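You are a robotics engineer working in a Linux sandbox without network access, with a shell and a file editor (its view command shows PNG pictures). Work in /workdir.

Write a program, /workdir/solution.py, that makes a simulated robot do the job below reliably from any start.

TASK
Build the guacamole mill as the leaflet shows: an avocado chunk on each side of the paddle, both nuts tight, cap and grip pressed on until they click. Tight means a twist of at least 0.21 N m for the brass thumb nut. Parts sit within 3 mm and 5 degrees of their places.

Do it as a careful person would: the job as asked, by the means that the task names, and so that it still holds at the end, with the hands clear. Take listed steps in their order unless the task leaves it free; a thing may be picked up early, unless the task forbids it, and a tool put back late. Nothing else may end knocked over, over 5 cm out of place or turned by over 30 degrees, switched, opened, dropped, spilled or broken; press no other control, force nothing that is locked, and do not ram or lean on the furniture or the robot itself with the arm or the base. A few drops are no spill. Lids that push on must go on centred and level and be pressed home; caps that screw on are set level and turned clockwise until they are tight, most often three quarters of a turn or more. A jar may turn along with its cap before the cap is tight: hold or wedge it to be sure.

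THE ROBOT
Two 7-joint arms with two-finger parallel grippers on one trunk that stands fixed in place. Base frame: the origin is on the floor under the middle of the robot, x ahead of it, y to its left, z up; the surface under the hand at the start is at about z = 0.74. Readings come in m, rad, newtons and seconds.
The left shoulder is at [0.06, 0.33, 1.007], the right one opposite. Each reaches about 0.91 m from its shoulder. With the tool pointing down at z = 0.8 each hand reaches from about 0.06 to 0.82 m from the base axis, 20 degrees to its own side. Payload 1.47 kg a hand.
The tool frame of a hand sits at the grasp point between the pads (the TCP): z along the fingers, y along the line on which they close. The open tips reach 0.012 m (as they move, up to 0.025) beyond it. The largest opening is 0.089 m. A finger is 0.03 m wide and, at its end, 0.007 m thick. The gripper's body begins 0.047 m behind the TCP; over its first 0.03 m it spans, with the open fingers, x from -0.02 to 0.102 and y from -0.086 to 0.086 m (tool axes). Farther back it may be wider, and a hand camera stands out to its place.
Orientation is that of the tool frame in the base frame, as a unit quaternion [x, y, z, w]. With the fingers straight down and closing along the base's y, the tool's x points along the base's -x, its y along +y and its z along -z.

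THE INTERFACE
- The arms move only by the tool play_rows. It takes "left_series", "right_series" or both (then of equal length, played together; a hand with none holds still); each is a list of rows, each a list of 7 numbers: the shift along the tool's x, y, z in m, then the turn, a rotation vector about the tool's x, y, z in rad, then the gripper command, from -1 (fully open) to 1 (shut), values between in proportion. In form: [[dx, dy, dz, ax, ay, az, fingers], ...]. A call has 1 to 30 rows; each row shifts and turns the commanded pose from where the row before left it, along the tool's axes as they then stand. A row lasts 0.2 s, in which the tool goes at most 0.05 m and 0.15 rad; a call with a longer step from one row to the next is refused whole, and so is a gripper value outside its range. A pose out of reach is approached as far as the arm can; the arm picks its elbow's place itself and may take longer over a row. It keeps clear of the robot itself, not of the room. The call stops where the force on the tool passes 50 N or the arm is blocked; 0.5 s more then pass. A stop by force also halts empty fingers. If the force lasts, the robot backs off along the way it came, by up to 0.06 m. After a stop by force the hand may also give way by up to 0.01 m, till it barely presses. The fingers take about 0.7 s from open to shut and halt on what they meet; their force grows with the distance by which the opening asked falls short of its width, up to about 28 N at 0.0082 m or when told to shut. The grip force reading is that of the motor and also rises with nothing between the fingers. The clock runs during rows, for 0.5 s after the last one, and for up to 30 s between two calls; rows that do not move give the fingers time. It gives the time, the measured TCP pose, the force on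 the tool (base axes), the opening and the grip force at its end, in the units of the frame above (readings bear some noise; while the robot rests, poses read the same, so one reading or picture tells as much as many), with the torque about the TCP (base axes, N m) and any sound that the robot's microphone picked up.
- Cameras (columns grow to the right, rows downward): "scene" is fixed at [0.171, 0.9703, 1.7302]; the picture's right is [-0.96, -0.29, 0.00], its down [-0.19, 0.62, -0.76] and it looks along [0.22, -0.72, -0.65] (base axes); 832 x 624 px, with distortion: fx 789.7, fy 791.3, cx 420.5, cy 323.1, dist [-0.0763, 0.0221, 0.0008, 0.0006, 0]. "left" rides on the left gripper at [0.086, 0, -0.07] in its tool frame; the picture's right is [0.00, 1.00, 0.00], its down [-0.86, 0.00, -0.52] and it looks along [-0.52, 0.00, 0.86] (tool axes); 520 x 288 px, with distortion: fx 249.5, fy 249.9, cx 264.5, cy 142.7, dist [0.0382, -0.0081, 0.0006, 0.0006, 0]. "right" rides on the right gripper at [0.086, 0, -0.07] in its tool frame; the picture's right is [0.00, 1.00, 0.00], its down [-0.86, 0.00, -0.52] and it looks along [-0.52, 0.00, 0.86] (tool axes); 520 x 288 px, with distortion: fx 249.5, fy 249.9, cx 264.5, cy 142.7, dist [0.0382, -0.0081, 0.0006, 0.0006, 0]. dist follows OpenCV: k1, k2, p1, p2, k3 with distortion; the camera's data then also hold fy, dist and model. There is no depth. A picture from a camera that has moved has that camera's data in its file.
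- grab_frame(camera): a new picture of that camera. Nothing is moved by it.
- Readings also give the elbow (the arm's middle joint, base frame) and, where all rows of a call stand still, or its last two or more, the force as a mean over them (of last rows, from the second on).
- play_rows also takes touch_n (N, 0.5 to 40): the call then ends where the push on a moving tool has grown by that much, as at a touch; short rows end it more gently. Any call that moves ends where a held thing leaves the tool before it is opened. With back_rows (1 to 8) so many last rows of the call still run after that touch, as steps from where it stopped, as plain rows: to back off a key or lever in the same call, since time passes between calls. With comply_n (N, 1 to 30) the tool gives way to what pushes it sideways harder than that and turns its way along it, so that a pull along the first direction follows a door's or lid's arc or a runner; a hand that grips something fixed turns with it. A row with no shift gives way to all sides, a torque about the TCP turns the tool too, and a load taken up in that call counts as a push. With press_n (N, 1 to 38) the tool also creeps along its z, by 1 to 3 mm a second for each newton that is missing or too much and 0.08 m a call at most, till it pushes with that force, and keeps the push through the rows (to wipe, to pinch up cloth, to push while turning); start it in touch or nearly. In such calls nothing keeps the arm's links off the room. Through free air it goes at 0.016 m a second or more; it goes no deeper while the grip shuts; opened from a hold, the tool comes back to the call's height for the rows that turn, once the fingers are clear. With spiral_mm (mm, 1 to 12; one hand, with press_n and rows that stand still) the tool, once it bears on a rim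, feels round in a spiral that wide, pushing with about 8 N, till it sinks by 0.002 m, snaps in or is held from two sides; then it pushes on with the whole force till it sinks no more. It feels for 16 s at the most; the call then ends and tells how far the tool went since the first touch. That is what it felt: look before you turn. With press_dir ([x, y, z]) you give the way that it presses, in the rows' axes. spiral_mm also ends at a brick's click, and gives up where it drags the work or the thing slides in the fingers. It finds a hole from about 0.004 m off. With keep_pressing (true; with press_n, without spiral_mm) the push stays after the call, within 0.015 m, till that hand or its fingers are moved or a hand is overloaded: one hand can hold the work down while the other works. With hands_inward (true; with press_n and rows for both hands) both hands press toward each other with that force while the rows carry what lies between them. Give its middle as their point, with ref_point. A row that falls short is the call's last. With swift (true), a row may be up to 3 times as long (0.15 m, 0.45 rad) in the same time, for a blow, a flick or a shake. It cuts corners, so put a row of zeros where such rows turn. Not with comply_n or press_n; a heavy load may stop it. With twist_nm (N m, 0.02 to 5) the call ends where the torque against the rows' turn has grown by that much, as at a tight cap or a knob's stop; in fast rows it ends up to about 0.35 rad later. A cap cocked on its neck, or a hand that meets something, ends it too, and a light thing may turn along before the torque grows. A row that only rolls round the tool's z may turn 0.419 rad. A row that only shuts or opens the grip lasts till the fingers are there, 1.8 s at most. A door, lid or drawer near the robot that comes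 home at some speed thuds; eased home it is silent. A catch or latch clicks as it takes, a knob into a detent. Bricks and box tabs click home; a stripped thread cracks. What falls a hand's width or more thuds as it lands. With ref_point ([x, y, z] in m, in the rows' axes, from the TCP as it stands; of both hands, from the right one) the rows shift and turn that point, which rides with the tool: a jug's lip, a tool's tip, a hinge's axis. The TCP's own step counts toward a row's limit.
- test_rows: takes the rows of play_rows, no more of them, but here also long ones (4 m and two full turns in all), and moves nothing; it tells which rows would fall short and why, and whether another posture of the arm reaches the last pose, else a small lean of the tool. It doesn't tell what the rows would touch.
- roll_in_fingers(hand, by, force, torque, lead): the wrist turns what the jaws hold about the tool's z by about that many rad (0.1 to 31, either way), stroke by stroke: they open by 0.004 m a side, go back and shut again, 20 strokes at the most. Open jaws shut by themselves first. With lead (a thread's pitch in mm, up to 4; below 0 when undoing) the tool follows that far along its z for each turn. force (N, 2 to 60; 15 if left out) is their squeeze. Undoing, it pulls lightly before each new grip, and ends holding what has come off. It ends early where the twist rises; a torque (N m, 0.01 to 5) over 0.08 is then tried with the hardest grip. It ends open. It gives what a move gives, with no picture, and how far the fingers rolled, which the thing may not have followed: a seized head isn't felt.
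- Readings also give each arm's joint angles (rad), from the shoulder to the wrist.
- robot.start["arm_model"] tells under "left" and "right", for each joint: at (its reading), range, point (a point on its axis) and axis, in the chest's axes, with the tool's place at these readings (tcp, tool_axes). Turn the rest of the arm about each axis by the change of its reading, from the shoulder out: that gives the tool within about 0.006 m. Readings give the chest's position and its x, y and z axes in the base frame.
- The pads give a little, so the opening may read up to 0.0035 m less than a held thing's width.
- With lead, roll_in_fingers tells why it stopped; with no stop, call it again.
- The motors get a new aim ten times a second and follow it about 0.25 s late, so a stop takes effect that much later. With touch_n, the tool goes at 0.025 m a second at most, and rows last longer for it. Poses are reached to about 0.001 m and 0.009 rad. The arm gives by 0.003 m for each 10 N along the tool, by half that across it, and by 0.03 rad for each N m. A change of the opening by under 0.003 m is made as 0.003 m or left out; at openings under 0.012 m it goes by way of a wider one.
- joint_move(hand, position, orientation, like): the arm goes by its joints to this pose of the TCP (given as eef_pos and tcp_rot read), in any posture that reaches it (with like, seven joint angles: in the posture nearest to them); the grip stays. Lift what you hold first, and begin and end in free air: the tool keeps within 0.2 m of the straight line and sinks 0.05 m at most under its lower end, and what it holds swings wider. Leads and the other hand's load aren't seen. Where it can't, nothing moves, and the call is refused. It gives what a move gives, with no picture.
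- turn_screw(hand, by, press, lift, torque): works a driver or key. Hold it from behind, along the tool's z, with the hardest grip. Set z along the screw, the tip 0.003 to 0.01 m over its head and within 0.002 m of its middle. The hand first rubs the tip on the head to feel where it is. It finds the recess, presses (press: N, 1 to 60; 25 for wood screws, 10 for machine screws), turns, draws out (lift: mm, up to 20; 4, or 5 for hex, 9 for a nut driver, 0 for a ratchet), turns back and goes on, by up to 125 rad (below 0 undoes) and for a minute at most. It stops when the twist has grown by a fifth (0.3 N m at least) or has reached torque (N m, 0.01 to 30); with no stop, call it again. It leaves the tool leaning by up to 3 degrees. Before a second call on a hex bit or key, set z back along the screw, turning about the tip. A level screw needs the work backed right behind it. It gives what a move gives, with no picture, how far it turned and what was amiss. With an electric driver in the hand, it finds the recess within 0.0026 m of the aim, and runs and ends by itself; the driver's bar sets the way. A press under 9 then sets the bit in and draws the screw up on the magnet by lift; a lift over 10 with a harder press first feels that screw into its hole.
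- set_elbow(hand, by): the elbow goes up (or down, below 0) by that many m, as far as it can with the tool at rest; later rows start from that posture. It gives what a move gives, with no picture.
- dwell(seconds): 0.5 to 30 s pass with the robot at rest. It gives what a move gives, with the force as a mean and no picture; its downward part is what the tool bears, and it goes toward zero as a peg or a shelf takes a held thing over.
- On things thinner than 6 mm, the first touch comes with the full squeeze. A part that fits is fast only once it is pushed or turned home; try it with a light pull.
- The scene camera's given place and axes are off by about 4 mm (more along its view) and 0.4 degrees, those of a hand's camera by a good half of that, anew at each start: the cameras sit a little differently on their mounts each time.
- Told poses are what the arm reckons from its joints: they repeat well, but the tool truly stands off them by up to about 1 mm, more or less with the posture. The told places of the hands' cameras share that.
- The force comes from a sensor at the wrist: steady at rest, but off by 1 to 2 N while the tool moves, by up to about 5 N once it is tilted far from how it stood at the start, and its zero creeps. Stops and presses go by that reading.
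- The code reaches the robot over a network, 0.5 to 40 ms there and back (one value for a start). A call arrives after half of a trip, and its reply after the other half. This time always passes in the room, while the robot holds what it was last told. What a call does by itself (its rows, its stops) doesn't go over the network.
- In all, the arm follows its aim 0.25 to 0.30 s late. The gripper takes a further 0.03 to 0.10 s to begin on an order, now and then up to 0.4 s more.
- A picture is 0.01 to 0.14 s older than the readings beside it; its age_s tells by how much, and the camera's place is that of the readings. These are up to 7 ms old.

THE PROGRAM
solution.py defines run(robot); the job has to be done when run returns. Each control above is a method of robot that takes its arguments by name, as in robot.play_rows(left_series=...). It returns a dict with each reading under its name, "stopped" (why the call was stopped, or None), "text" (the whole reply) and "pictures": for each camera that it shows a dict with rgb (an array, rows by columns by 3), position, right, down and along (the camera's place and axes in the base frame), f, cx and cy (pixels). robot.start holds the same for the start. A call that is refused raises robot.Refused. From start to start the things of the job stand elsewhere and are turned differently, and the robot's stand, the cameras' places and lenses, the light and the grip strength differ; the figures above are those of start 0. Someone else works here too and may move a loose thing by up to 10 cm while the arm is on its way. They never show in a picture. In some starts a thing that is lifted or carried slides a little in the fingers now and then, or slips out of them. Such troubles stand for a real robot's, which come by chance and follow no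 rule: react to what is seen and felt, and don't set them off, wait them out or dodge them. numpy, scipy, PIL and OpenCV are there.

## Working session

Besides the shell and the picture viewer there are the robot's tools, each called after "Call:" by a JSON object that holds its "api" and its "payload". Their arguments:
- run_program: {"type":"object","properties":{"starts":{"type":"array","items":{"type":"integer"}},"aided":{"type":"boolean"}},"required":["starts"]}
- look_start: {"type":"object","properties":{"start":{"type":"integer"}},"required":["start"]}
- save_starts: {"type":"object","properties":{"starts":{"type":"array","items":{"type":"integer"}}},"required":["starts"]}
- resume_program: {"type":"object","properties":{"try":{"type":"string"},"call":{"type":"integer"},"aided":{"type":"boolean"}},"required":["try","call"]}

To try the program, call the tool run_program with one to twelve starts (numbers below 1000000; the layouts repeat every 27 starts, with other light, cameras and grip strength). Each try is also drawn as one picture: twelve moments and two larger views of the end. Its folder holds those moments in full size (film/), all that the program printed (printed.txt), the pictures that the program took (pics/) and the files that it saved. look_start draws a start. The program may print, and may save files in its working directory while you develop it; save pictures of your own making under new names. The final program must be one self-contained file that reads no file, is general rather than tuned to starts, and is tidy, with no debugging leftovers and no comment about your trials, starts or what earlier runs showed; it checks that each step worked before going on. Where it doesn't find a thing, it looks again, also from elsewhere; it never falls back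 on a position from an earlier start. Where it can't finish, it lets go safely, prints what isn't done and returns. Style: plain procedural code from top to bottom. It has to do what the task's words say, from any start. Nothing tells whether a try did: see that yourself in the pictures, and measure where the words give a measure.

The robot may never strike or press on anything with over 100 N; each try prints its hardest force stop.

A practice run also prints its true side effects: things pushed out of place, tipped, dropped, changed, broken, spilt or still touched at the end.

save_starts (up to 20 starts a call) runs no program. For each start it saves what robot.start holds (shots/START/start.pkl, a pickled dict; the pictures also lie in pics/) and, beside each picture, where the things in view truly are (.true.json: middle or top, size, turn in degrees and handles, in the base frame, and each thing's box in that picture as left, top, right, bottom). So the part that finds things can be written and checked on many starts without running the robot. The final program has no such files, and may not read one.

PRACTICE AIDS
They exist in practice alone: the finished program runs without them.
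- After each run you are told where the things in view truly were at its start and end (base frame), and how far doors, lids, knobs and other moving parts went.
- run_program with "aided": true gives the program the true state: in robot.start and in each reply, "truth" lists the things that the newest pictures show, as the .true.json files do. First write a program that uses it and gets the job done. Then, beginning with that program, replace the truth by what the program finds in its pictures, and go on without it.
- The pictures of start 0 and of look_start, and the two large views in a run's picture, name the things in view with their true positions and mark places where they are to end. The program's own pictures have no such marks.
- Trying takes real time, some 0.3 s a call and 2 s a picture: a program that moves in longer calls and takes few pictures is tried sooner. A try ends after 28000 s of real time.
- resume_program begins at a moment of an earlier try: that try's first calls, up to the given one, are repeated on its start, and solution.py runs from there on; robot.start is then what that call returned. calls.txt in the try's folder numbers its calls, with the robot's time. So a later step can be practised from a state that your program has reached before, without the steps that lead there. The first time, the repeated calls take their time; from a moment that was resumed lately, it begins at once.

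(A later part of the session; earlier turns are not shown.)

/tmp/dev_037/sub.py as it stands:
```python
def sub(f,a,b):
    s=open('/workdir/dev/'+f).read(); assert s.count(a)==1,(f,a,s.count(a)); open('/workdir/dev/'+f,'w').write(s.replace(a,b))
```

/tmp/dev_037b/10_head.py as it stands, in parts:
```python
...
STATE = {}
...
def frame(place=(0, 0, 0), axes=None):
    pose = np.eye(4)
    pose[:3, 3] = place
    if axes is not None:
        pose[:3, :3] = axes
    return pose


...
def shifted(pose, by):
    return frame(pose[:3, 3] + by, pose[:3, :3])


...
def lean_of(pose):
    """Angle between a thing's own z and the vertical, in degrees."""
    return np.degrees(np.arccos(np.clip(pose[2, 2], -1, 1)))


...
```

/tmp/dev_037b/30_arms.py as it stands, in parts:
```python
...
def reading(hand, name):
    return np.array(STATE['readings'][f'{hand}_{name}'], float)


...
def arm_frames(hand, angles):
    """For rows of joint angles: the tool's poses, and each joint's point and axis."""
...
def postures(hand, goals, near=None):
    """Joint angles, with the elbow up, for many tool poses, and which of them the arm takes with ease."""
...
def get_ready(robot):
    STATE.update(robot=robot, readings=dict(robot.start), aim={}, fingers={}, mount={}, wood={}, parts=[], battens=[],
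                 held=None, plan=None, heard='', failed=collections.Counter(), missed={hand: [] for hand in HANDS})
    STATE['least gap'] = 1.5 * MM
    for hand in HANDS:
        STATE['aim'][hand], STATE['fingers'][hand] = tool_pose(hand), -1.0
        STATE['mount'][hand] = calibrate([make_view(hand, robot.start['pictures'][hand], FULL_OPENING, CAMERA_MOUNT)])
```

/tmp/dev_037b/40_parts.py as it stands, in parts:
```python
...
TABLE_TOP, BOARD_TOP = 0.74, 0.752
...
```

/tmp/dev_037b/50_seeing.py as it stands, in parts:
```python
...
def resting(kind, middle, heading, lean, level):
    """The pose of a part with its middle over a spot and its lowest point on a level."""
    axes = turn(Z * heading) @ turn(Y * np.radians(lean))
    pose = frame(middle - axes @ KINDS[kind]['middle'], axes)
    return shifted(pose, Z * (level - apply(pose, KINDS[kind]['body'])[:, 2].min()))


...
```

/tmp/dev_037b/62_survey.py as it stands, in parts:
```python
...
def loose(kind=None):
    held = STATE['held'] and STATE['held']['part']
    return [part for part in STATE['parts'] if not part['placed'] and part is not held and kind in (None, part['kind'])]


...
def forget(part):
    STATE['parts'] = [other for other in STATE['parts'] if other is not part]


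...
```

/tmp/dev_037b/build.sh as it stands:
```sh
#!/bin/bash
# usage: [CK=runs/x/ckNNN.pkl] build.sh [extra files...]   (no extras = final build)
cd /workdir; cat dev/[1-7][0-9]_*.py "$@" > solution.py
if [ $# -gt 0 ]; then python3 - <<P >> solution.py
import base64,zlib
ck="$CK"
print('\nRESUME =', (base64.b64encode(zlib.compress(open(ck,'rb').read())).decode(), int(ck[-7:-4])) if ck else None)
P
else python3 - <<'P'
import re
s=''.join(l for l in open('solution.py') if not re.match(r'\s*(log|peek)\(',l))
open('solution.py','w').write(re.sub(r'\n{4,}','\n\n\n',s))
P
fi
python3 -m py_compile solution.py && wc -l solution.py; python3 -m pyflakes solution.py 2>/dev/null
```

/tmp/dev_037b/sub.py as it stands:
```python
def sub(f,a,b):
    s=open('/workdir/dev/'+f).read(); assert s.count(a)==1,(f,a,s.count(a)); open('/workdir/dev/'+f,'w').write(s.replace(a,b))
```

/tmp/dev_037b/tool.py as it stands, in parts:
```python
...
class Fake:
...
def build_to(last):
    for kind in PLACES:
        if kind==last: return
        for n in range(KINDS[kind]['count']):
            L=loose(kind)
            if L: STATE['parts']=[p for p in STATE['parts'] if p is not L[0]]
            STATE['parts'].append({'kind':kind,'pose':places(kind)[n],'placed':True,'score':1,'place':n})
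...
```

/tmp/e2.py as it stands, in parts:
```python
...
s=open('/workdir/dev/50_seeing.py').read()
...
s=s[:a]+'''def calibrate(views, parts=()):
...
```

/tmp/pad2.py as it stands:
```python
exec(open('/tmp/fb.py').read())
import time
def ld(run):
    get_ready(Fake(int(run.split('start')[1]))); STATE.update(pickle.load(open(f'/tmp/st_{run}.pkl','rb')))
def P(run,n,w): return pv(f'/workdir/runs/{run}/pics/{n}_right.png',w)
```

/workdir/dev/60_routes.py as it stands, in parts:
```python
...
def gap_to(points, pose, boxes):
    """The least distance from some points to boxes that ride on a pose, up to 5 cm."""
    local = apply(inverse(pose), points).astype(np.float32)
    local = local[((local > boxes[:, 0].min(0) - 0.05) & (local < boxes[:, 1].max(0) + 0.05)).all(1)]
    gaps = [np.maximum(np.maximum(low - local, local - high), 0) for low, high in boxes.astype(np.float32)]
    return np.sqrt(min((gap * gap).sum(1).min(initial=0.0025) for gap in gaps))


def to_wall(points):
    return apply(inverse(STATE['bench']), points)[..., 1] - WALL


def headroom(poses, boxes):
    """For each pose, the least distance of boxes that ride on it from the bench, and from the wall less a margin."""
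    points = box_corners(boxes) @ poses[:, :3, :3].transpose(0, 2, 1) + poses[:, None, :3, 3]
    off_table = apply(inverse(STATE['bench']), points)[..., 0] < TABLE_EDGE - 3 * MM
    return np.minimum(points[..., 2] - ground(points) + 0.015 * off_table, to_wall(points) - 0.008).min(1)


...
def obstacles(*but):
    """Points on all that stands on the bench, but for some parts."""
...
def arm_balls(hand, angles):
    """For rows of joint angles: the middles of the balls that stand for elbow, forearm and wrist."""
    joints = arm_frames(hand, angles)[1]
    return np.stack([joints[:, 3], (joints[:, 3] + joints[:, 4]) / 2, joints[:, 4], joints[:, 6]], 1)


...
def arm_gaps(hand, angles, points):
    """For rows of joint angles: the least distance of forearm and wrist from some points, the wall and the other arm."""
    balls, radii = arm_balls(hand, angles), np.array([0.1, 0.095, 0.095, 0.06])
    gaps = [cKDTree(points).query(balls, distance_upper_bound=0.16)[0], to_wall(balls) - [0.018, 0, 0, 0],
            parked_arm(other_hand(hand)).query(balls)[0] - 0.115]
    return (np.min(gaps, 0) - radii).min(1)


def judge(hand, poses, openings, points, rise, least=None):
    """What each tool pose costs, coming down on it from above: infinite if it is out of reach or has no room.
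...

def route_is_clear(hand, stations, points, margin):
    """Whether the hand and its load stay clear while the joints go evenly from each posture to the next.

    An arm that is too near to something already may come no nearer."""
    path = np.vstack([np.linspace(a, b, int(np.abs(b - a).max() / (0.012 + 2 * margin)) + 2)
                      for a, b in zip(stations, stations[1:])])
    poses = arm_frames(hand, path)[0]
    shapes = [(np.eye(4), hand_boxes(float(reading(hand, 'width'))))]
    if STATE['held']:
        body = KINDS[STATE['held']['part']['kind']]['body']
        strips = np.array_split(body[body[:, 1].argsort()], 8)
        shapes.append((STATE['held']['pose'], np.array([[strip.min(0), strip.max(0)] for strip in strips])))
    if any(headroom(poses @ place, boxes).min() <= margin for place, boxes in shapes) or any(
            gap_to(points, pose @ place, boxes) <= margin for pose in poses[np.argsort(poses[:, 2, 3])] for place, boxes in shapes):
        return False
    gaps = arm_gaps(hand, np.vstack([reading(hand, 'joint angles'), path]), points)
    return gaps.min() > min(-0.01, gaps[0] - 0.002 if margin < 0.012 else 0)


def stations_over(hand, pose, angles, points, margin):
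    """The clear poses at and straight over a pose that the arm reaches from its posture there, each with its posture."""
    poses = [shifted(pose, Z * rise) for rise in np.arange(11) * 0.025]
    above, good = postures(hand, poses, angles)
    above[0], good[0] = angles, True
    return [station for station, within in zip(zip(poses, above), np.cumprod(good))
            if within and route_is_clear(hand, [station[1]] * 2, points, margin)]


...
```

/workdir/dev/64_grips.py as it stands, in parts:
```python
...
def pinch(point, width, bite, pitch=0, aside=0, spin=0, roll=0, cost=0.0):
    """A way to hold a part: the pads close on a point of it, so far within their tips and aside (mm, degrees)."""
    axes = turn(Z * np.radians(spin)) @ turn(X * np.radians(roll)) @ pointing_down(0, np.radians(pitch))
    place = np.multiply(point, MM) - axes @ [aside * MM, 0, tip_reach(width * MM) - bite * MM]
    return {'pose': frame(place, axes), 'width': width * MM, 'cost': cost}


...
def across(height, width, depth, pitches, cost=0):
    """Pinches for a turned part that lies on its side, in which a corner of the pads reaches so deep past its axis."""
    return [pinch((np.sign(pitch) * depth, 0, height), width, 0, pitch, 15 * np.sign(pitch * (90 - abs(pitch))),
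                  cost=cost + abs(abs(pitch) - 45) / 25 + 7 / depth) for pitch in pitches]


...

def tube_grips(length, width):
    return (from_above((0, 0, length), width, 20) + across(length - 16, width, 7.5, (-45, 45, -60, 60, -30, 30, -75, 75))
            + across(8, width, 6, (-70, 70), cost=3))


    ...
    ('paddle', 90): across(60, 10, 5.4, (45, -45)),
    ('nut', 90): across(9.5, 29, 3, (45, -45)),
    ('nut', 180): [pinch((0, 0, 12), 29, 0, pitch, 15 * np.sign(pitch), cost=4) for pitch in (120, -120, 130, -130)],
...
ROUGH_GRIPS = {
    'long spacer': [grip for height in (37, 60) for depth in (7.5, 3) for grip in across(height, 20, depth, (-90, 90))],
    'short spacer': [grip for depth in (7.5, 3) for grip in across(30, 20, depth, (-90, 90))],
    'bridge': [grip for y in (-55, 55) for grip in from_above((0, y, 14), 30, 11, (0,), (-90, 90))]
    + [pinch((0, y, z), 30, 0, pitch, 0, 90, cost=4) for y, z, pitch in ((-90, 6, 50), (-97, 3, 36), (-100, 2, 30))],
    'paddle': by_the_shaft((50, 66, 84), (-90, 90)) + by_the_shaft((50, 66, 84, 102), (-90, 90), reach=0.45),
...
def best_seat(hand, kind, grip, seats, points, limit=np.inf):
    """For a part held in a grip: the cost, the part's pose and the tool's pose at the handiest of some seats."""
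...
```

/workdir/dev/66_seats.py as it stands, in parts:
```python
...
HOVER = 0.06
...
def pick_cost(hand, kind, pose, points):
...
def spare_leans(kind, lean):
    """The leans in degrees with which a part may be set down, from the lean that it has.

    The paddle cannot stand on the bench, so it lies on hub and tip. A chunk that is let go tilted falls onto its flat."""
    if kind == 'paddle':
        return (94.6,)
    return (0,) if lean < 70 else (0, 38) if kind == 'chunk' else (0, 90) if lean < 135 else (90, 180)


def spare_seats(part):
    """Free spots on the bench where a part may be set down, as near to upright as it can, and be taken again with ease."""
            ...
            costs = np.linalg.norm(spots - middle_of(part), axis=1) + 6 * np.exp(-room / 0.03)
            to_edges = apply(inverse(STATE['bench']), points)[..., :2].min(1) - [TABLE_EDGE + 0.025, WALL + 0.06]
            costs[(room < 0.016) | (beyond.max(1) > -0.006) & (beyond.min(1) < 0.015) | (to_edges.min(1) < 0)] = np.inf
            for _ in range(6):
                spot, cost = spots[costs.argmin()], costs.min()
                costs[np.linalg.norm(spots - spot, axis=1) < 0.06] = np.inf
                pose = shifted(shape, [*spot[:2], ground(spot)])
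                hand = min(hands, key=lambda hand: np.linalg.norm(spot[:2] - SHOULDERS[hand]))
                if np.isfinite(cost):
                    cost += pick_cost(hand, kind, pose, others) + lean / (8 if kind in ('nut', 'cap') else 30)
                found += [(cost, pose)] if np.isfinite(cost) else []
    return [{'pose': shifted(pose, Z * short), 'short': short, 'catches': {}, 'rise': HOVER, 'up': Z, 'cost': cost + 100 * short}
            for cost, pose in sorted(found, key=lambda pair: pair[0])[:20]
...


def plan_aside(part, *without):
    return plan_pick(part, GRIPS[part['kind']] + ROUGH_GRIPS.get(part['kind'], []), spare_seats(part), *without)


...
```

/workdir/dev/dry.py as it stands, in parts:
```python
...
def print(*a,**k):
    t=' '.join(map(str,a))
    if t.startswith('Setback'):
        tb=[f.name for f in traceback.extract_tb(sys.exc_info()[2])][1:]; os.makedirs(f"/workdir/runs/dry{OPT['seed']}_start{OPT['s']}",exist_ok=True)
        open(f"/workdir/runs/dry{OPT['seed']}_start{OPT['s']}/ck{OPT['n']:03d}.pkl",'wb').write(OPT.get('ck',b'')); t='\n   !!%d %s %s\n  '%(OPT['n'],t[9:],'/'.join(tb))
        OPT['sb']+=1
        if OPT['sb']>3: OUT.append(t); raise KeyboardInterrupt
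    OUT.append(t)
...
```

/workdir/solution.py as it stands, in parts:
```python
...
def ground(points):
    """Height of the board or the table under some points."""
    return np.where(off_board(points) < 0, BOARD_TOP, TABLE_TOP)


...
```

```bash
cd /workdir; export OMP_NUM_THREADS=1; cat > /tmp/q3.py <<'E'
exec(open('/tmp/fb.py').read())
get_ready(Fake(420)); STATE['bench']=frame([0.465,0.05,0.752])
q=np.array([0.527,-0.543,0.126,3.002,-0.84,0.344,1.405]); p=arm_frames('right',q[None])[0][0]
for seed in (q,q*[1,1,0,1,1,1,1]):
    a,g=postures('right',[shifted(p,Z*0.025*k) for k in range(8)],seed); print(to_wall(arm_balls('right',a))[:,0],g)
E
python3 /tmp/q3.py; STOP=short\ spacer timeout 150 python3 dev/dry.py 033_start338@293@chunk@135:1 032_start291@291@chunk@135:2 032_start291@291@chunk@270:3; cat /tmp/d2 /tmp/d3
```

```text
[0.1471 0.1274 0.1117 0.1003 0.0924 0.0874 0.0847 0.0838] [ True  True  True  True  True  True  True  True]
[0.1334 0.112  0.0945 0.0811 0.0712 0.0641 0.0594 0.0566] [ True  True  True  True  True  True  True  True]
14:1 79s [at [-0.16 -0.33]] chu:r5.8@9 
   !!3 there is no way to move the chunk aside. advance/put_in/set_aside
   
   !!4 there is no way to move the chunk aside. advance/put_in/set_aside
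   
   !!5 there is no way to move the chunk aside. advance/put_in/set_aside
   
   !!6 there is no way to move the chunk aside. advance/put_in/set_aside
   GIVEN UP
2:0 144s lon:r1.3@60 lon:r3.6@40 bow:r0.9 >bri:r2.9 >cap:l2.8 dec:l1.7 hop:l0.8 sie:l2.6 pad:r0.5 chu:r7.5@9 chu:r6.2@9 sho:r1.0@60 sho:r2.9 bri:r1.0 nut:r2.1 >nut:r18.6@5 >nut:r5.6@12 nut:r2.1 cra:r1.1 gri:r3.3 cap:l2.4 The mill is built.
```

```bash
cd /workdir; export OMP_NUM_THREADS=1; python3 - <<'E'
exec(open('/workdir/dev/sub.py').read())
sub('60_routes.py',"""    above, good = postures(hand, poses, angles)
    above[0], good[0]""","""    above, good = postures(hand, poses, angles * (np.arange(7) != 2))
    above[0], good[0]""")
sub('60_routes.py','''that the arm reaches from its posture there, each with its posture."""''','''that the arm reaches from its posture there, each with its posture.

    On its way up the arm lets its third joint go back to the middle."""''')
E
cat > /tmp/ch.py <<'E'
exec(open('/tmp/pad2.py').read())
ld('037_start426'); build_to('chunk'); forget(loose('bridge')[0])
p=loose('chunk')[0]
for hd in (0.3,2.0):
    p['pose']=resting('chunk',np.array([0.53,-0.24,0]),hd,135,BOARD_TOP); t=time.time(); seats=spare_seats(p)
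    print('seats',len(seats),[round(lean_of(s['pose'])) for s in seats[::4]],round(time.time()-t,1))
    pts=obstacles(); oth=obstacles(p)
    G=[g for g in ROUGH_GRIPS['chunk'] if (p['pose']@g['pose'])[2,2]<-0.45]
    c=judge('right',[p['pose']@g['pose'] for g in G],[0.054,0.042],pts,HOVER)
    for g,k in zip(G,c):
        if np.isfinite(k):
            T=p['pose']@g['pose']; S=resting('chunk',np.zeros(3),0,38,0)@g['pose']
            print('  pick %.1f tilt %.0f camz %.2f | seat tilt %.0f camz %.2f'%(k,180-lean_of(T),T[2,0],180-lean_of(S),S[2,0]), best_seat('right','chunk',g,seats,oth)[0] if 180-lean_of(S)<65 else '')
E
timeout 100 python3 /tmp/ch.py;  cat /tmp/d2 /tmp/d3
```

```text
seats 80 [0, 0, 0, 0, 0, 0, 0, 0, 0, 0, 0, 0, 0, 0, 0, 0, 0, 0, 0, 0] 1.9
  pick 1.2 tilt 35 camz -0.57 | seat tilt 62 camz 0.88 inf
  pick 1.2 tilt 15 camz -0.26 | seat tilt 82 camz 0.99 
  pick 1.2 tilt 15 camz -0.26 | seat tilt 82 camz 0.99 
  pick 1.2 tilt 15 camz -0.26 | seat tilt 82 camz 0.99 
  pick 1.2 tilt 5 camz 0.09 | seat tilt 102 camz 0.98 
  pick 1.2 tilt 5 camz 0.09 | seat tilt 102 camz 0.98 
  pick 1.2 tilt 5 camz 0.09 | seat tilt 102 camz 0.98 
  pick 4.1 tilt 5 camz -0.09 | seat tilt 102 camz -0.98 
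  pick 4.1 tilt 5 camz -0.09 | seat tilt 102 camz -0.98 
  pick 4.1 tilt 5 camz -0.09 | seat tilt 102 camz -0.98 
  pick 4.2 tilt 15 camz 0.26 | seat tilt 82 camz -0.99 
  pick 4.2 tilt 15 camz 0.26 | seat tilt 82 camz -0.99 
  pick 4.2 tilt 15 camz 0.26 | seat tilt 82 camz -0.99 
  pick 4.2 tilt 35 camz 0.57 | seat tilt 62 camz -0.88 inf
seats 80 [0, 0, 0, 0, 0, 0, 0, 0, 0, 0, 0, 0, 0, 0, 0, 0, 0, 0, 0, 0] 2.4
  pick 1.8 tilt 15 camz -0.26 | seat tilt 82 camz 0.99 
  pick 1.6 tilt 5 camz 0.09 | seat tilt 102 camz 0.98 
  pick 1.6 tilt 5 camz 0.09 | seat tilt 102 camz 0.98 
  pick 1.6 tilt 5 camz 0.09 | seat tilt 102 camz 0.98 
  pick 1.9 tilt 25 camz 0.42 | seat tilt 122 camz 0.85 
  pick 1.9 tilt 25 camz 0.42 | seat tilt 122 camz 0.85 
  pick 2.0 tilt 45 camz 0.71 | seat tilt 142 camz 0.62 
  pick 1.4 tilt 25 camz -0.42 | seat tilt 122 camz -0.85 
  pick 1.4 tilt 25 camz -0.42 | seat tilt 122 camz -0.85 
  pick 1.4 tilt 5 camz -0.09 | seat tilt 102 camz -0.98 
  pick 1.4 tilt 5 camz -0.09 | seat tilt 102 camz -0.98 
  pick 1.4 tilt 5 camz -0.09 | seat tilt 102 camz -0.98 
  pick 1.7 tilt 15 camz 0.26 | seat tilt 82 camz -0.99 
  pick 1.7 tilt 15 camz 0.26 | seat tilt 82 camz -0.99 
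  pick 1.7 tilt 15 camz 0.26 | seat tilt 82 camz -0.99 
2:0 144s lon:r1.3@60 lon:r3.6@40 bow:r0.9 >bri:r2.9 >cap:l2.8 dec:l1.7 hop:l0.8 sie:l2.6 pad:r0.5 chu:r7.5@9 chu:r6.2@9 sho:r1.0@60 sho:r2.9 bri:r1.0 nut:r2.1 >nut:r18.6@5 >nut:r5.6@12 nut:r2.1 cra:r1.1 gri:r3.3 cap:l2.4 The mill is built.
```

```bash
cd /workdir; export OMP_NUM_THREADS=1; python3 - <<'E'
exec(open('/workdir/dev/sub.py').read())
sub('66_seats.py',"""    return (0,) if lean < 70 else (0, 38) if kind == 'chunk' else (0, 90) if lean < 135 else (90, 180)
""","""    if kind == 'chunk' and lean > 70:
        return (44,) if lean > 110 else (-25,)
    return (0,) if lean < 70 else (0, 90) if lean < 135 else (90, 180)
""")
E
cat > /tmp/ch.py <<'E'
exec(open('/tmp/pad2.py').read())
ld('037_start426'); build_to('chunk'); forget(loose('bridge')[0])
p=loose('chunk')[0]
for hd,lean in ((0.3,135),(2.0,135),(4,135),(1,270)):
    p['pose']=resting('chunk',np.array([0.53,-0.26,0]),hd,lean,BOARD_TOP); t=time.time(); plan=plan_aside(p)
    print(hd,lean,plan and (round(plan['cost'],1),len(plan['seats']),(plan['stand']@plan['grip']['pose'])[:3,2]),round(time.time()-t,1),flush=True)
    if plan: c,seat,tool=best_seat(plan['hand'],'chunk',plan['grip'],plan['seats'],obstacles(p)); print('    ',seat['short'],tool[:3,2])
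E
timeout 70 python3 /tmp/ch.py;  cat /tmp/d2 /tmp/d3
```

```text
0.3 135 (np.float64(17.9), 28, array([-0.7826, -0.2421, -0.5736])) 5.0
     0 [ 0.5878 -0.     -0.809 ]
2.0 135 None 2.7
4 135 None 2.7
1 270 (np.float64(5.2), 80, array([ 0.2702,  0.4207, -0.866 ])) 4.9
     0 [ 0.      0.5736 -0.8192]
2:0 144s lon:r1.3@60 lon:r3.6@40 bow:r0.9 >bri:r2.9 >cap:l2.8 dec:l1.7 hop:l0.8 sie:l2.6 pad:r0.5 chu:r7.5@9 chu:r6.2@9 sho:r1.0@60 sho:r2.9 bri:r1.0 nut:r2.1 >nut:r18.6@5 >nut:r5.6@12 nut:r2.1 cra:r1.1 gri:r3.3 cap:l2.4 The mill is built.
4:0 132s lon:r1.3@60 lon:r4.9@40 bow:r0.9 >bri:r3.2 dec:l1.2 hop:l0.8 sie:l2.6 pad:r0.5 chu:r5.3@5 chu:r5.8@9 sho:r1.0@60 sho:r3.4 bri:r0.8 nut:r2.8 >nut:r2.8 nut:r2.0 cra:r1.1 gri:r6.4 cap:r2.4 The mill is built.
13:0 207s lon:r1.3@60 lon:r1.4@60 bow:r0.9 >gri:r8.7 >bri:l5.5 dec:l1.2 hop:l0.8 sie:l2.6 pad:r0.5 chu:r5.8@9 chu:r6.6@9 sho:r1.0@60 sho:r1.0@60 bri:l1.0 nut:r2.3 >nut:r6.7 nut:r2.1 cra:r1.6 gri:r3.1 cap:r2.6 The mill is built.
```

```bash
cd /workdir; export OMP_NUM_THREADS=1; python3 - <<'E'
exec(open('/workdir/dev/sub.py').read())
sub('66_seats.py',"(44,) if lean > 110","(44, 136) if lean > 110")
sub('64_grips.py',"""    ('nut', 90): across(9.5""","""    ('chunk', 180): [pinch((-2, 0, 12), 42, 2, pitch, aside, spin) for pitch, aside, spin in ((100, -9, 0), (280, 9, 180))],
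    ('nut', 90): across(9.5""")
s=open('/tmp/ch.py').read().replace("((0.3,135),(2.0,135),(4,135),(1,270))","((2.0,135),(4,135))")
s+="""    if plan:
        p['pose']=shifted(seat['pose'],-Z*seat['short']); print('   now',lean_of(p['pose']),p['pose'][:3,3]); plan=plan_aside(p); c,seat,tool=best_seat(plan['hand'],'chunk',plan['grip'],plan['seats'],obstacles(p)); print('   then',plan['cost'],lean_of(seat['pose']),seat['short'])
"""
open('/tmp/ch.py','w').write(s)
E
timeout 70 python3 /tmp/ch.py; cat /tmp/d3; dev/build.sh; awk 'length>130' solution.py | head; diff /tmp/solution_037.py solution.py
```

```text
2.0 135 None 3.1
4 135 None 3.1
13:0 207s lon:r1.3@60 lon:r1.4@60 bow:r0.9 >gri:r8.7 >bri:l5.5 dec:l1.2 hop:l0.8 sie:l2.6 pad:r0.5 chu:r5.8@9 chu:r6.6@9 sho:r1.0@60 sho:r1.0@60 bri:l1.0 nut:r2.3 >nut:r6.7 nut:r2.1 cra:r1.6 gri:r3.1 cap:r2.6 The mill is built.
2317 solution.py
            gap_to(points, pose @ place, boxes) <= margin for pose in poses[np.argsort(poses[:, 2, 3])] for place, boxes in shapes):
964c964
<     gaps = [cKDTree(points).query(balls, distance_upper_bound=0.16)[0], to_wall(balls),
---
>     gaps = [cKDTree(points).query(balls, distance_upper_bound=0.16)[0], to_wall(balls) - [0.018, 0, 0, 0],
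980c980,981
<     good &= good_above & (np.abs(above - angles).max(1) < 0.5 + 3 * rise) & (arm_gaps(hand, angles, points) > 0.005)
---
>     low_gaps, high_gaps = arm_gaps(hand, np.vstack([angles, above]), points).reshape(2, -1)
>     good &= good_above & (np.abs(above - angles).max(1) < 0.5 + 3 * rise) & (low_gaps > 0.005) & (high_gaps > -0.008)
997c998,1000
<     """Whether the hand and its load stay clear while the joints go evenly from each posture to the next."""
---
>     """Whether the hand and its load stay clear while the joints go evenly from each posture to the next.
> 
>     An arm that is too near to something already may come no nearer."""
1006,1009c1009,1013
<     return (all(headroom(poses @ place, boxes).min() > margin for place, boxes in shapes)
<             and all(gap_to(points, pose @ place, boxes) > margin
<                     for pose in poses[np.argsort(poses[:, 2, 3])] for place, boxes in shapes)
<             and arm_gaps(hand, path, points).min() > -0.01)
---
>     if any(headroom(poses @ place, boxes).min() <= margin for place, boxes in shapes) or any(
>             gap_to(points, pose @ place, boxes) <= margin for pose in poses[np.argsort(poses[:, 2, 3])] for place, boxes in shapes):
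>         return False
>     gaps = arm_gaps(hand, np.vstack([reading(hand, 'joint angles'), path]), points)
>     return gaps.min() > min(-0.01, gaps[0] - 0.002 if margin < 0.012 else 0)
1013c1017,1019
<     """The clear poses at and straight over a pose that the arm reaches from its posture there, each with its posture."""
---
>     """The clear poses at and straight over a pose that the arm reaches from its posture there, each with its posture.
> 
>     On its way up the arm lets its third joint go back to the middle."""
1015c1021
<     above, good = postures(hand, poses, angles)
---
>     above, good = postures(hand, poses, angles * (np.arange(7) != 2))
1271a1278,1284
> def by_the_shaft(heights, pitches, reach=1.0):
>     """Pinches for the paddle as it lies on hub and tip, with its blades level or one of them down."""
>     grips = [grip for height in heights for grip in across(height, 10, reach * (8.4 - height / 20), pitches, cost=6)]
>     return [{**grip, 'pose': frame(axes=turn(Z * spin)) @ grip['pose'], 'cost': grip['cost'] + 3 * abs(spin)}
>             for grip in grips for spin in (0, -0.16, 0.16)]
> 
> 
1286c1299
<     + [grip for height in (76, 92) for grip in across(height, 10, 8.4 - height / 20, (45, 55, 37), cost=6)],
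---
>     + by_the_shaft((60, 80), (45, -45, 55, -55, 37, -37)) + by_the_shaft((60,), (45, -45), reach=0.65),
1295c1308
< # The grips by which a nut or the cap with some lean is turned a quarter toward upright.
---
> # The grips by which a part with some lean is turned a quarter toward upright.
1296a1310,1311
>     ('paddle', 90): across(60, 10, 5.4, (45, -45)),
>     ('chunk', 180): [pinch((-2, 0, 12), 42, 2, pitch, aside, spin) for pitch, aside, spin in ((100, -9, 0), (280, 9, 180))],
1307c1322,1325
<     'chunk': from_above((-5, 0, 29), 42, 20, (0, -15, 15, -30, 30), (0, 180)),
---
>     'paddle': by_the_shaft((50, 66, 84), (-90, 90)) + by_the_shaft((50, 66, 84, 102), (-90, 90), reach=0.45),
>     'chunk': from_above((-5, 0, 29), 42, 20, (0, -15, 15, -30, 30), (0, 180))
>     + [pinch((-2, 0, 12), 42, 2, pitch, aside, spin, cost=4 + abs(aside) / 10)
>        for pitch in range(40, 330, 20) for aside in (-9, 0, 9) for spin in (0, 180)],
1443c1461
<     """What it would cost to take a part with a pose in a grip that brings it to its place, or stands a nut or the cap up."""
---
>     """What it would cost to take a part with a pose in a grip that brings it to its place or turns it up."""
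1451a1470,1480
> def spare_leans(kind, lean):
>     """The leans in degrees with which a part may be set down, from the lean that it has.
> 
>     The paddle cannot stand on the bench, so it lies on hub and tip. A chunk that is let go tilted falls onto its flat."""
>     if kind == 'paddle':
>         return (94.6,)
>     if kind == 'chunk' and lean > 70:
>         return (44, 136) if lean > 110 else (-25,)
>     return (0,) if lean < 70 else (0, 90) if lean < 135 else (90, 180)
> 
> 
1456c1485
<     taken = cKDTree(np.vstack([others[others[:, 2] > BOARD_TOP + 2 * MM], body_of(part)])[:, :2])
---
>     taken = cKDTree(np.vstack([others[others[:, 2] > BOARD_TOP + 2 * MM], *map(body_of, loose())])[:, :2])
1462,1463c1491,1492
<     for lean in (0,) if lean_of(part['pose']) < 70 else (90, 180) if lean_of(part['pose']) > 135 else (0, 90):
<         for heading in np.arange(4 if lean == 90 else max(1, 4 // KINDS[kind]['turns'])) * np.pi / 2:
---
>     for lean in spare_leans(kind, lean_of(part['pose'])):
>         for heading in np.arange(4 if lean % 180 else max(1, 4 // KINDS[kind]['turns'])) * np.pi / 2:
1481c1510
<             for short in ((0, 0.005, 0.009, 0.012) if kind in ('nut', 'cap', 'bridge') else (0,))]
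---
>             for short in ((0, 0.005, 0.009, 0.012) if kind in ('nut', 'cap', 'bridge', 'paddle', 'chunk') else (0,))]
1673c1702,1703
<     scores = [sharpness(kind, pose, [view]) - 0.08 * (index > 0) for index, (pose, _) in enumerate(fits)]
---
>     doubts = [0, 0.08, 0.08, 0.08, 0.14 if kind == 'chunk' else 0.08]
>     scores = [sharpness(kind, pose, [view]) - doubt for (pose, _), doubt in zip(fits, doubts)]
```

```bash
cd /workdir; export OMP_NUM_THREADS=1; python3 - <<'E'
exec(open('/workdir/dev/sub.py').read())
sub('60_routes.py',"""    if any(headroom(poses @ place, boxes).min() <= margin for place, boxes in shapes) or any(
            gap_to(points, pose @ place, boxes) <= margin for pose in poses[np.argsort(poses[:, 2, 3])] for place, boxes in shapes):
        return False
    gaps = arm_gaps(hand, np.vstack([reading(hand, 'joint angles'), path]), points)
    return gaps.min() > min(-0.01, gaps[0] - 0.002 if margin < 0.012 else 0)
""","""    return (all(headroom(poses @ place, boxes).min() > margin for place, boxes in shapes)
            and all(gap_to(points, pose @ place, boxes) > margin
                    for pose in poses[np.argsort(poses[:, 2, 3])] for place, boxes in shapes)
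            and arm_stays_clear(hand, path, points, at_a_pinch=margin < 0.012))
""")
sub('60_routes.py','''def route_is_clear(hand, stations, points, margin):
    """Whether the hand and its load stay clear while the joints go evenly from each posture to the next.

    An arm that is too near to something already may come no nearer."""
''','''def arm_stays_clear(hand, path, points, at_a_pinch):
    """Whether the arm has room in some postures; at a pinch, one that is too near to something only has to come no nearer."""
    now, *gaps = arm_gaps(hand, np.vstack([reading(hand, 'joint angles'), path]), points)
    return min(gaps) > (min(-0.01, now - 0.002) if at_a_pinch else -0.01)


def route_is_clear(hand, stations, points, margin):
    """Whether the hand and its load stay clear while the joints go evenly from each posture to the next."""
''')
sub('64_grips.py',"""    ('chunk', 180): [pinch((-2, 0, 12), 42, 2, pitch, aside, spin) for pitch, aside, spin in ((100, -9, 0), (280, 9, 180))],
""","""    ('chunk', 180): by_the_ends((100,), (0,)) + by_the_ends((280,), (180,)),
""")
sub('64_grips.py',"""(0, 180))
    + [pinch((-2, 0, 12), 42, 2, pitch, aside, spin, cost=4 + abs(aside) / 10)
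       for pitch in range(40, 330, 20) for aside in (-9, 0, 9) for spin in (0, 180)],
""","""(0, 180)) + by_the_ends(range(40, 330, 20), (0, 180)),
""")
sub('64_grips.py',"def tube_grips(length, width):",'''def by_the_ends(pitches, spins):
    """Pinches for a chunk that has rolled over."""
    return [pinch((-2, 0, 12), 42, 2, pitch, aside, spin, cost=4 + abs(aside) / 10)
            for pitch in pitches for aside in (-9, 0, 9) for spin in spins]


def tube_grips(length, width):''')
s=open('/tmp/ch.py').read().replace("t=time.time(); plan=plan_aside(p)\n","t=time.time(); plan=plan_aside(p); print([round(lean_of(s['pose'])) for s in spare_seats(p)[::4]])\n")
open('/tmp/ch.py','w').write(s)
E
(timeout 70 python3 /tmp/t420.py | grep -v "swing" > /tmp/o1 &  timeout 70 python3 /tmp/ch.py; wait); cat /tmp/o1 /tmp/d3
```

```text
[44, 44, 44, 44, 44, 44, 44, 136, 136, 136, 136, 136, 136, 136, 136, 136, 136]
2.0 135 (np.float64(9.9), 68, array([-0.0363,  0.0793, -0.9962])) 8.3
     0 [-0.     -0.0698 -0.9976]
   now 136.0 [ 0.7031 -0.3091  0.7589]
   then 10.090376784825072 136.0 0
[44, 44, 44, 44, 44, 44, 44, 136, 136, 136, 136, 136, 136, 136, 136, 136, 136]
4 135 (np.float64(9.8), 68, array([-0.057 , -0.066 , -0.9962])) 5.1
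     0 [-0.     -0.0698 -0.9976]
   now 136.0 [ 0.7031 -0.3091  0.7589]
   then 10.090376784825072 136.0 0
bench [0.466  0.0493 0.7519] -0.014688593722587408
6.520934838642427
from [ 0.3332 -0.1511  0.8627] to [ 0.368  -0.1509  0.8492]
from [ 0.3332 -0.1511  0.8627] to [ 0.26 -0.35  1.14]
from [ 0.3342 -0.1496  0.9378] to [ 0.368  -0.1509  0.8492]
from [ 0.3342 -0.1496  0.9378] to [ 0.26 -0.35  1.14]
from [ 0.3345 -0.1498  0.9432] to [ 0.368  -0.1509  0.8492]
from [ 0.3345 -0.1498  0.9432] to [ 0.26 -0.35  1.14]
13:0 207s lon:r1.3@60 lon:r1.4@60 bow:r0.9 >gri:r8.7 >bri:l5.5 dec:l1.2 hop:l0.8 sie:l2.6 pad:r0.5 chu:r5.8@9 chu:r6.6@9 sho:r1.0@60 sho:r1.0@60 bri:l1.0 nut:r2.3 >nut:r6.7 nut:r2.1 cra:r1.6 gri:r3.1 cap:r2.6 The mill is built.
21:0 104s lon:r1.3@60 lon:r1.4@60 bow:r0.9 >bri:r2.6 dec:l1.2 hop:l0.8 sie:l2.6 pad:r0.5 chu:r5.2@5 chu:r5.8@9 sho:r1.0@60 sho:r2.4@60 bri:r1.0 nut:r2.7 nut:r2.2 cra:r1.2 gri:l8.5 cap:r2.5 The mill is built.
```

```bash
cd /workdir; export OMP_NUM_THREADS=1; python3 - <<'E'
exec(open('/workdir/dev/sub.py').read())
sub('66_seats.py',"lean / (8 if kind in ('nut', 'cap') else 30)","abs(lean) / (8 if kind in ('nut', 'cap', 'chunk') else 30)")
E
(STOP=short\ spacer timeout 100 python3 dev/dry.py 032_start312 > /tmp/o1 &  timeout 70 python3 /tmp/ch.py;  STOP=chunk timeout 60 python3 dev/dry.py 033_start338@256@paddle@95:4; wait); cat /tmp/o1; dev/build.sh; awk 'length>130' solution.py
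```

```text
[44, 44, 44, 44, 44, 44, 44, 136, 136, 136, 136, 136, 136, 136, 136, 136, 136]
2.0 135 (np.float64(22.4), 68, array([-0.0363,  0.0793, -0.9962])) 5.6
     0 [-0.     -0.0698 -0.9976]
   now 136.0 [ 0.7031 -0.3091  0.7589]
   then 22.557043451491733 136.0 0
[44, 44, 44, 44, 44, 44, 44, 136, 136, 136, 136, 136, 136, 136, 136, 136, 136]
4 135 (np.float64(22.3), 68, array([-0.057 , -0.066 , -0.9962])) 5.4
     0 [-0.     -0.0698 -0.9976]
   now 136.0 [ 0.7031 -0.3091  0.7589]
   then 22.557043451491733 136.0 0
14:4 17s [at [-0.04 -0.15]] >pad:r17.9@5 pad:l9.5 GIVEN UP
15:0 65s lon:r1.3@60 lon:r1.4@60 bow:r0.9 >bri:r2.4 >cap:l1.2 dec:l1.2 hop:l0.8 sie:r3.6 pad:r0.5 chu:r6.9@5 chu:r6.6@9 GIVEN UP
2324 solution.py
```

```bash
cd /workdir; export OMP_NUM_THREADS=1; python3 - <<'E'
exec(open('/workdir/dev/sub.py').read())
sub('66_seats.py',"""                if np.isfinite(cost):
                    cost += pick_cost(hand, kind, pose, others) + abs(lean) / (8 if kind in ('nut', 'cap', 'chunk') else 30)
""","""                if np.isfinite(cost):
                    cost += pick_cost(hand, kind, pose if lean > 45 else resting(kind, spot, heading, 0, ground(spot)), others)
                    cost += abs(lean) / (8 if kind in ('nut', 'cap', 'chunk') else 30)
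""")
sub('66_seats.py',"key=lambda pair: pair[0])[:20]","key=lambda pair: pair[0])[:30]")
E
(STOP=hopper timeout 100 python3 dev/dry.py 031_start283 > /tmp/o1 &  timeout 70 python3 /tmp/ch.py; wait); cat /tmp/o1; dev/build.sh; awk 'length>130' solution.py
```

```text
[44, 44, 44, 44, 44, 44, 44, 44, 44, 44, 44, 44, 44, 44, 44, 44, 44, 44, 44, 44, 44, 136, 136, 136, 136, 136, 136, 136, 136, 136]
2.0 135 (np.float64(22.4), 120, array([-0.0363,  0.0793, -0.9962])) 6.7
     0 [-0.     -0.0698 -0.9976]
   now 136.0 [ 0.7031 -0.3091  0.7589]
   then 16.76446261528981 44.0 0.009
[44, 44, 44, 44, 44, 44, 44, 44, 44, 44, 44, 44, 44, 44, 44, 44, 44, 44, 44, 44, 44, 136, 136, 136, 136, 136, 136, 136, 136, 136]
4 135 (np.float64(22.3), 120, array([-0.057 , -0.066 , -0.9962])) 6.4
     0 [-0.     -0.0698 -0.9976]
   now 136.0 [ 0.7031 -0.3091  0.7589]
   then 16.76446261528981 44.0 0.009
13:0 67s lon:r1.3@60 lon:r1.4@60 bow:r0.9 >gri:r8.7 >bri:l5.5 dec:l1.2 GIVEN UP
2325 solution.py
```

```bash
cd /workdir && cp solution.py /tmp/solution_040.py && rm -rf /tmp/dev_040 && cp -r dev /tmp/dev_040 && wc -l solution.py && python3 -m py_compile solution.py && python3 -m pyflakes solution.py 2>/dev/null | head; grep -n "open(\|pickle\|DEBUG\|dbg" solution.py | head
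```

```text
2325 solution.py
```

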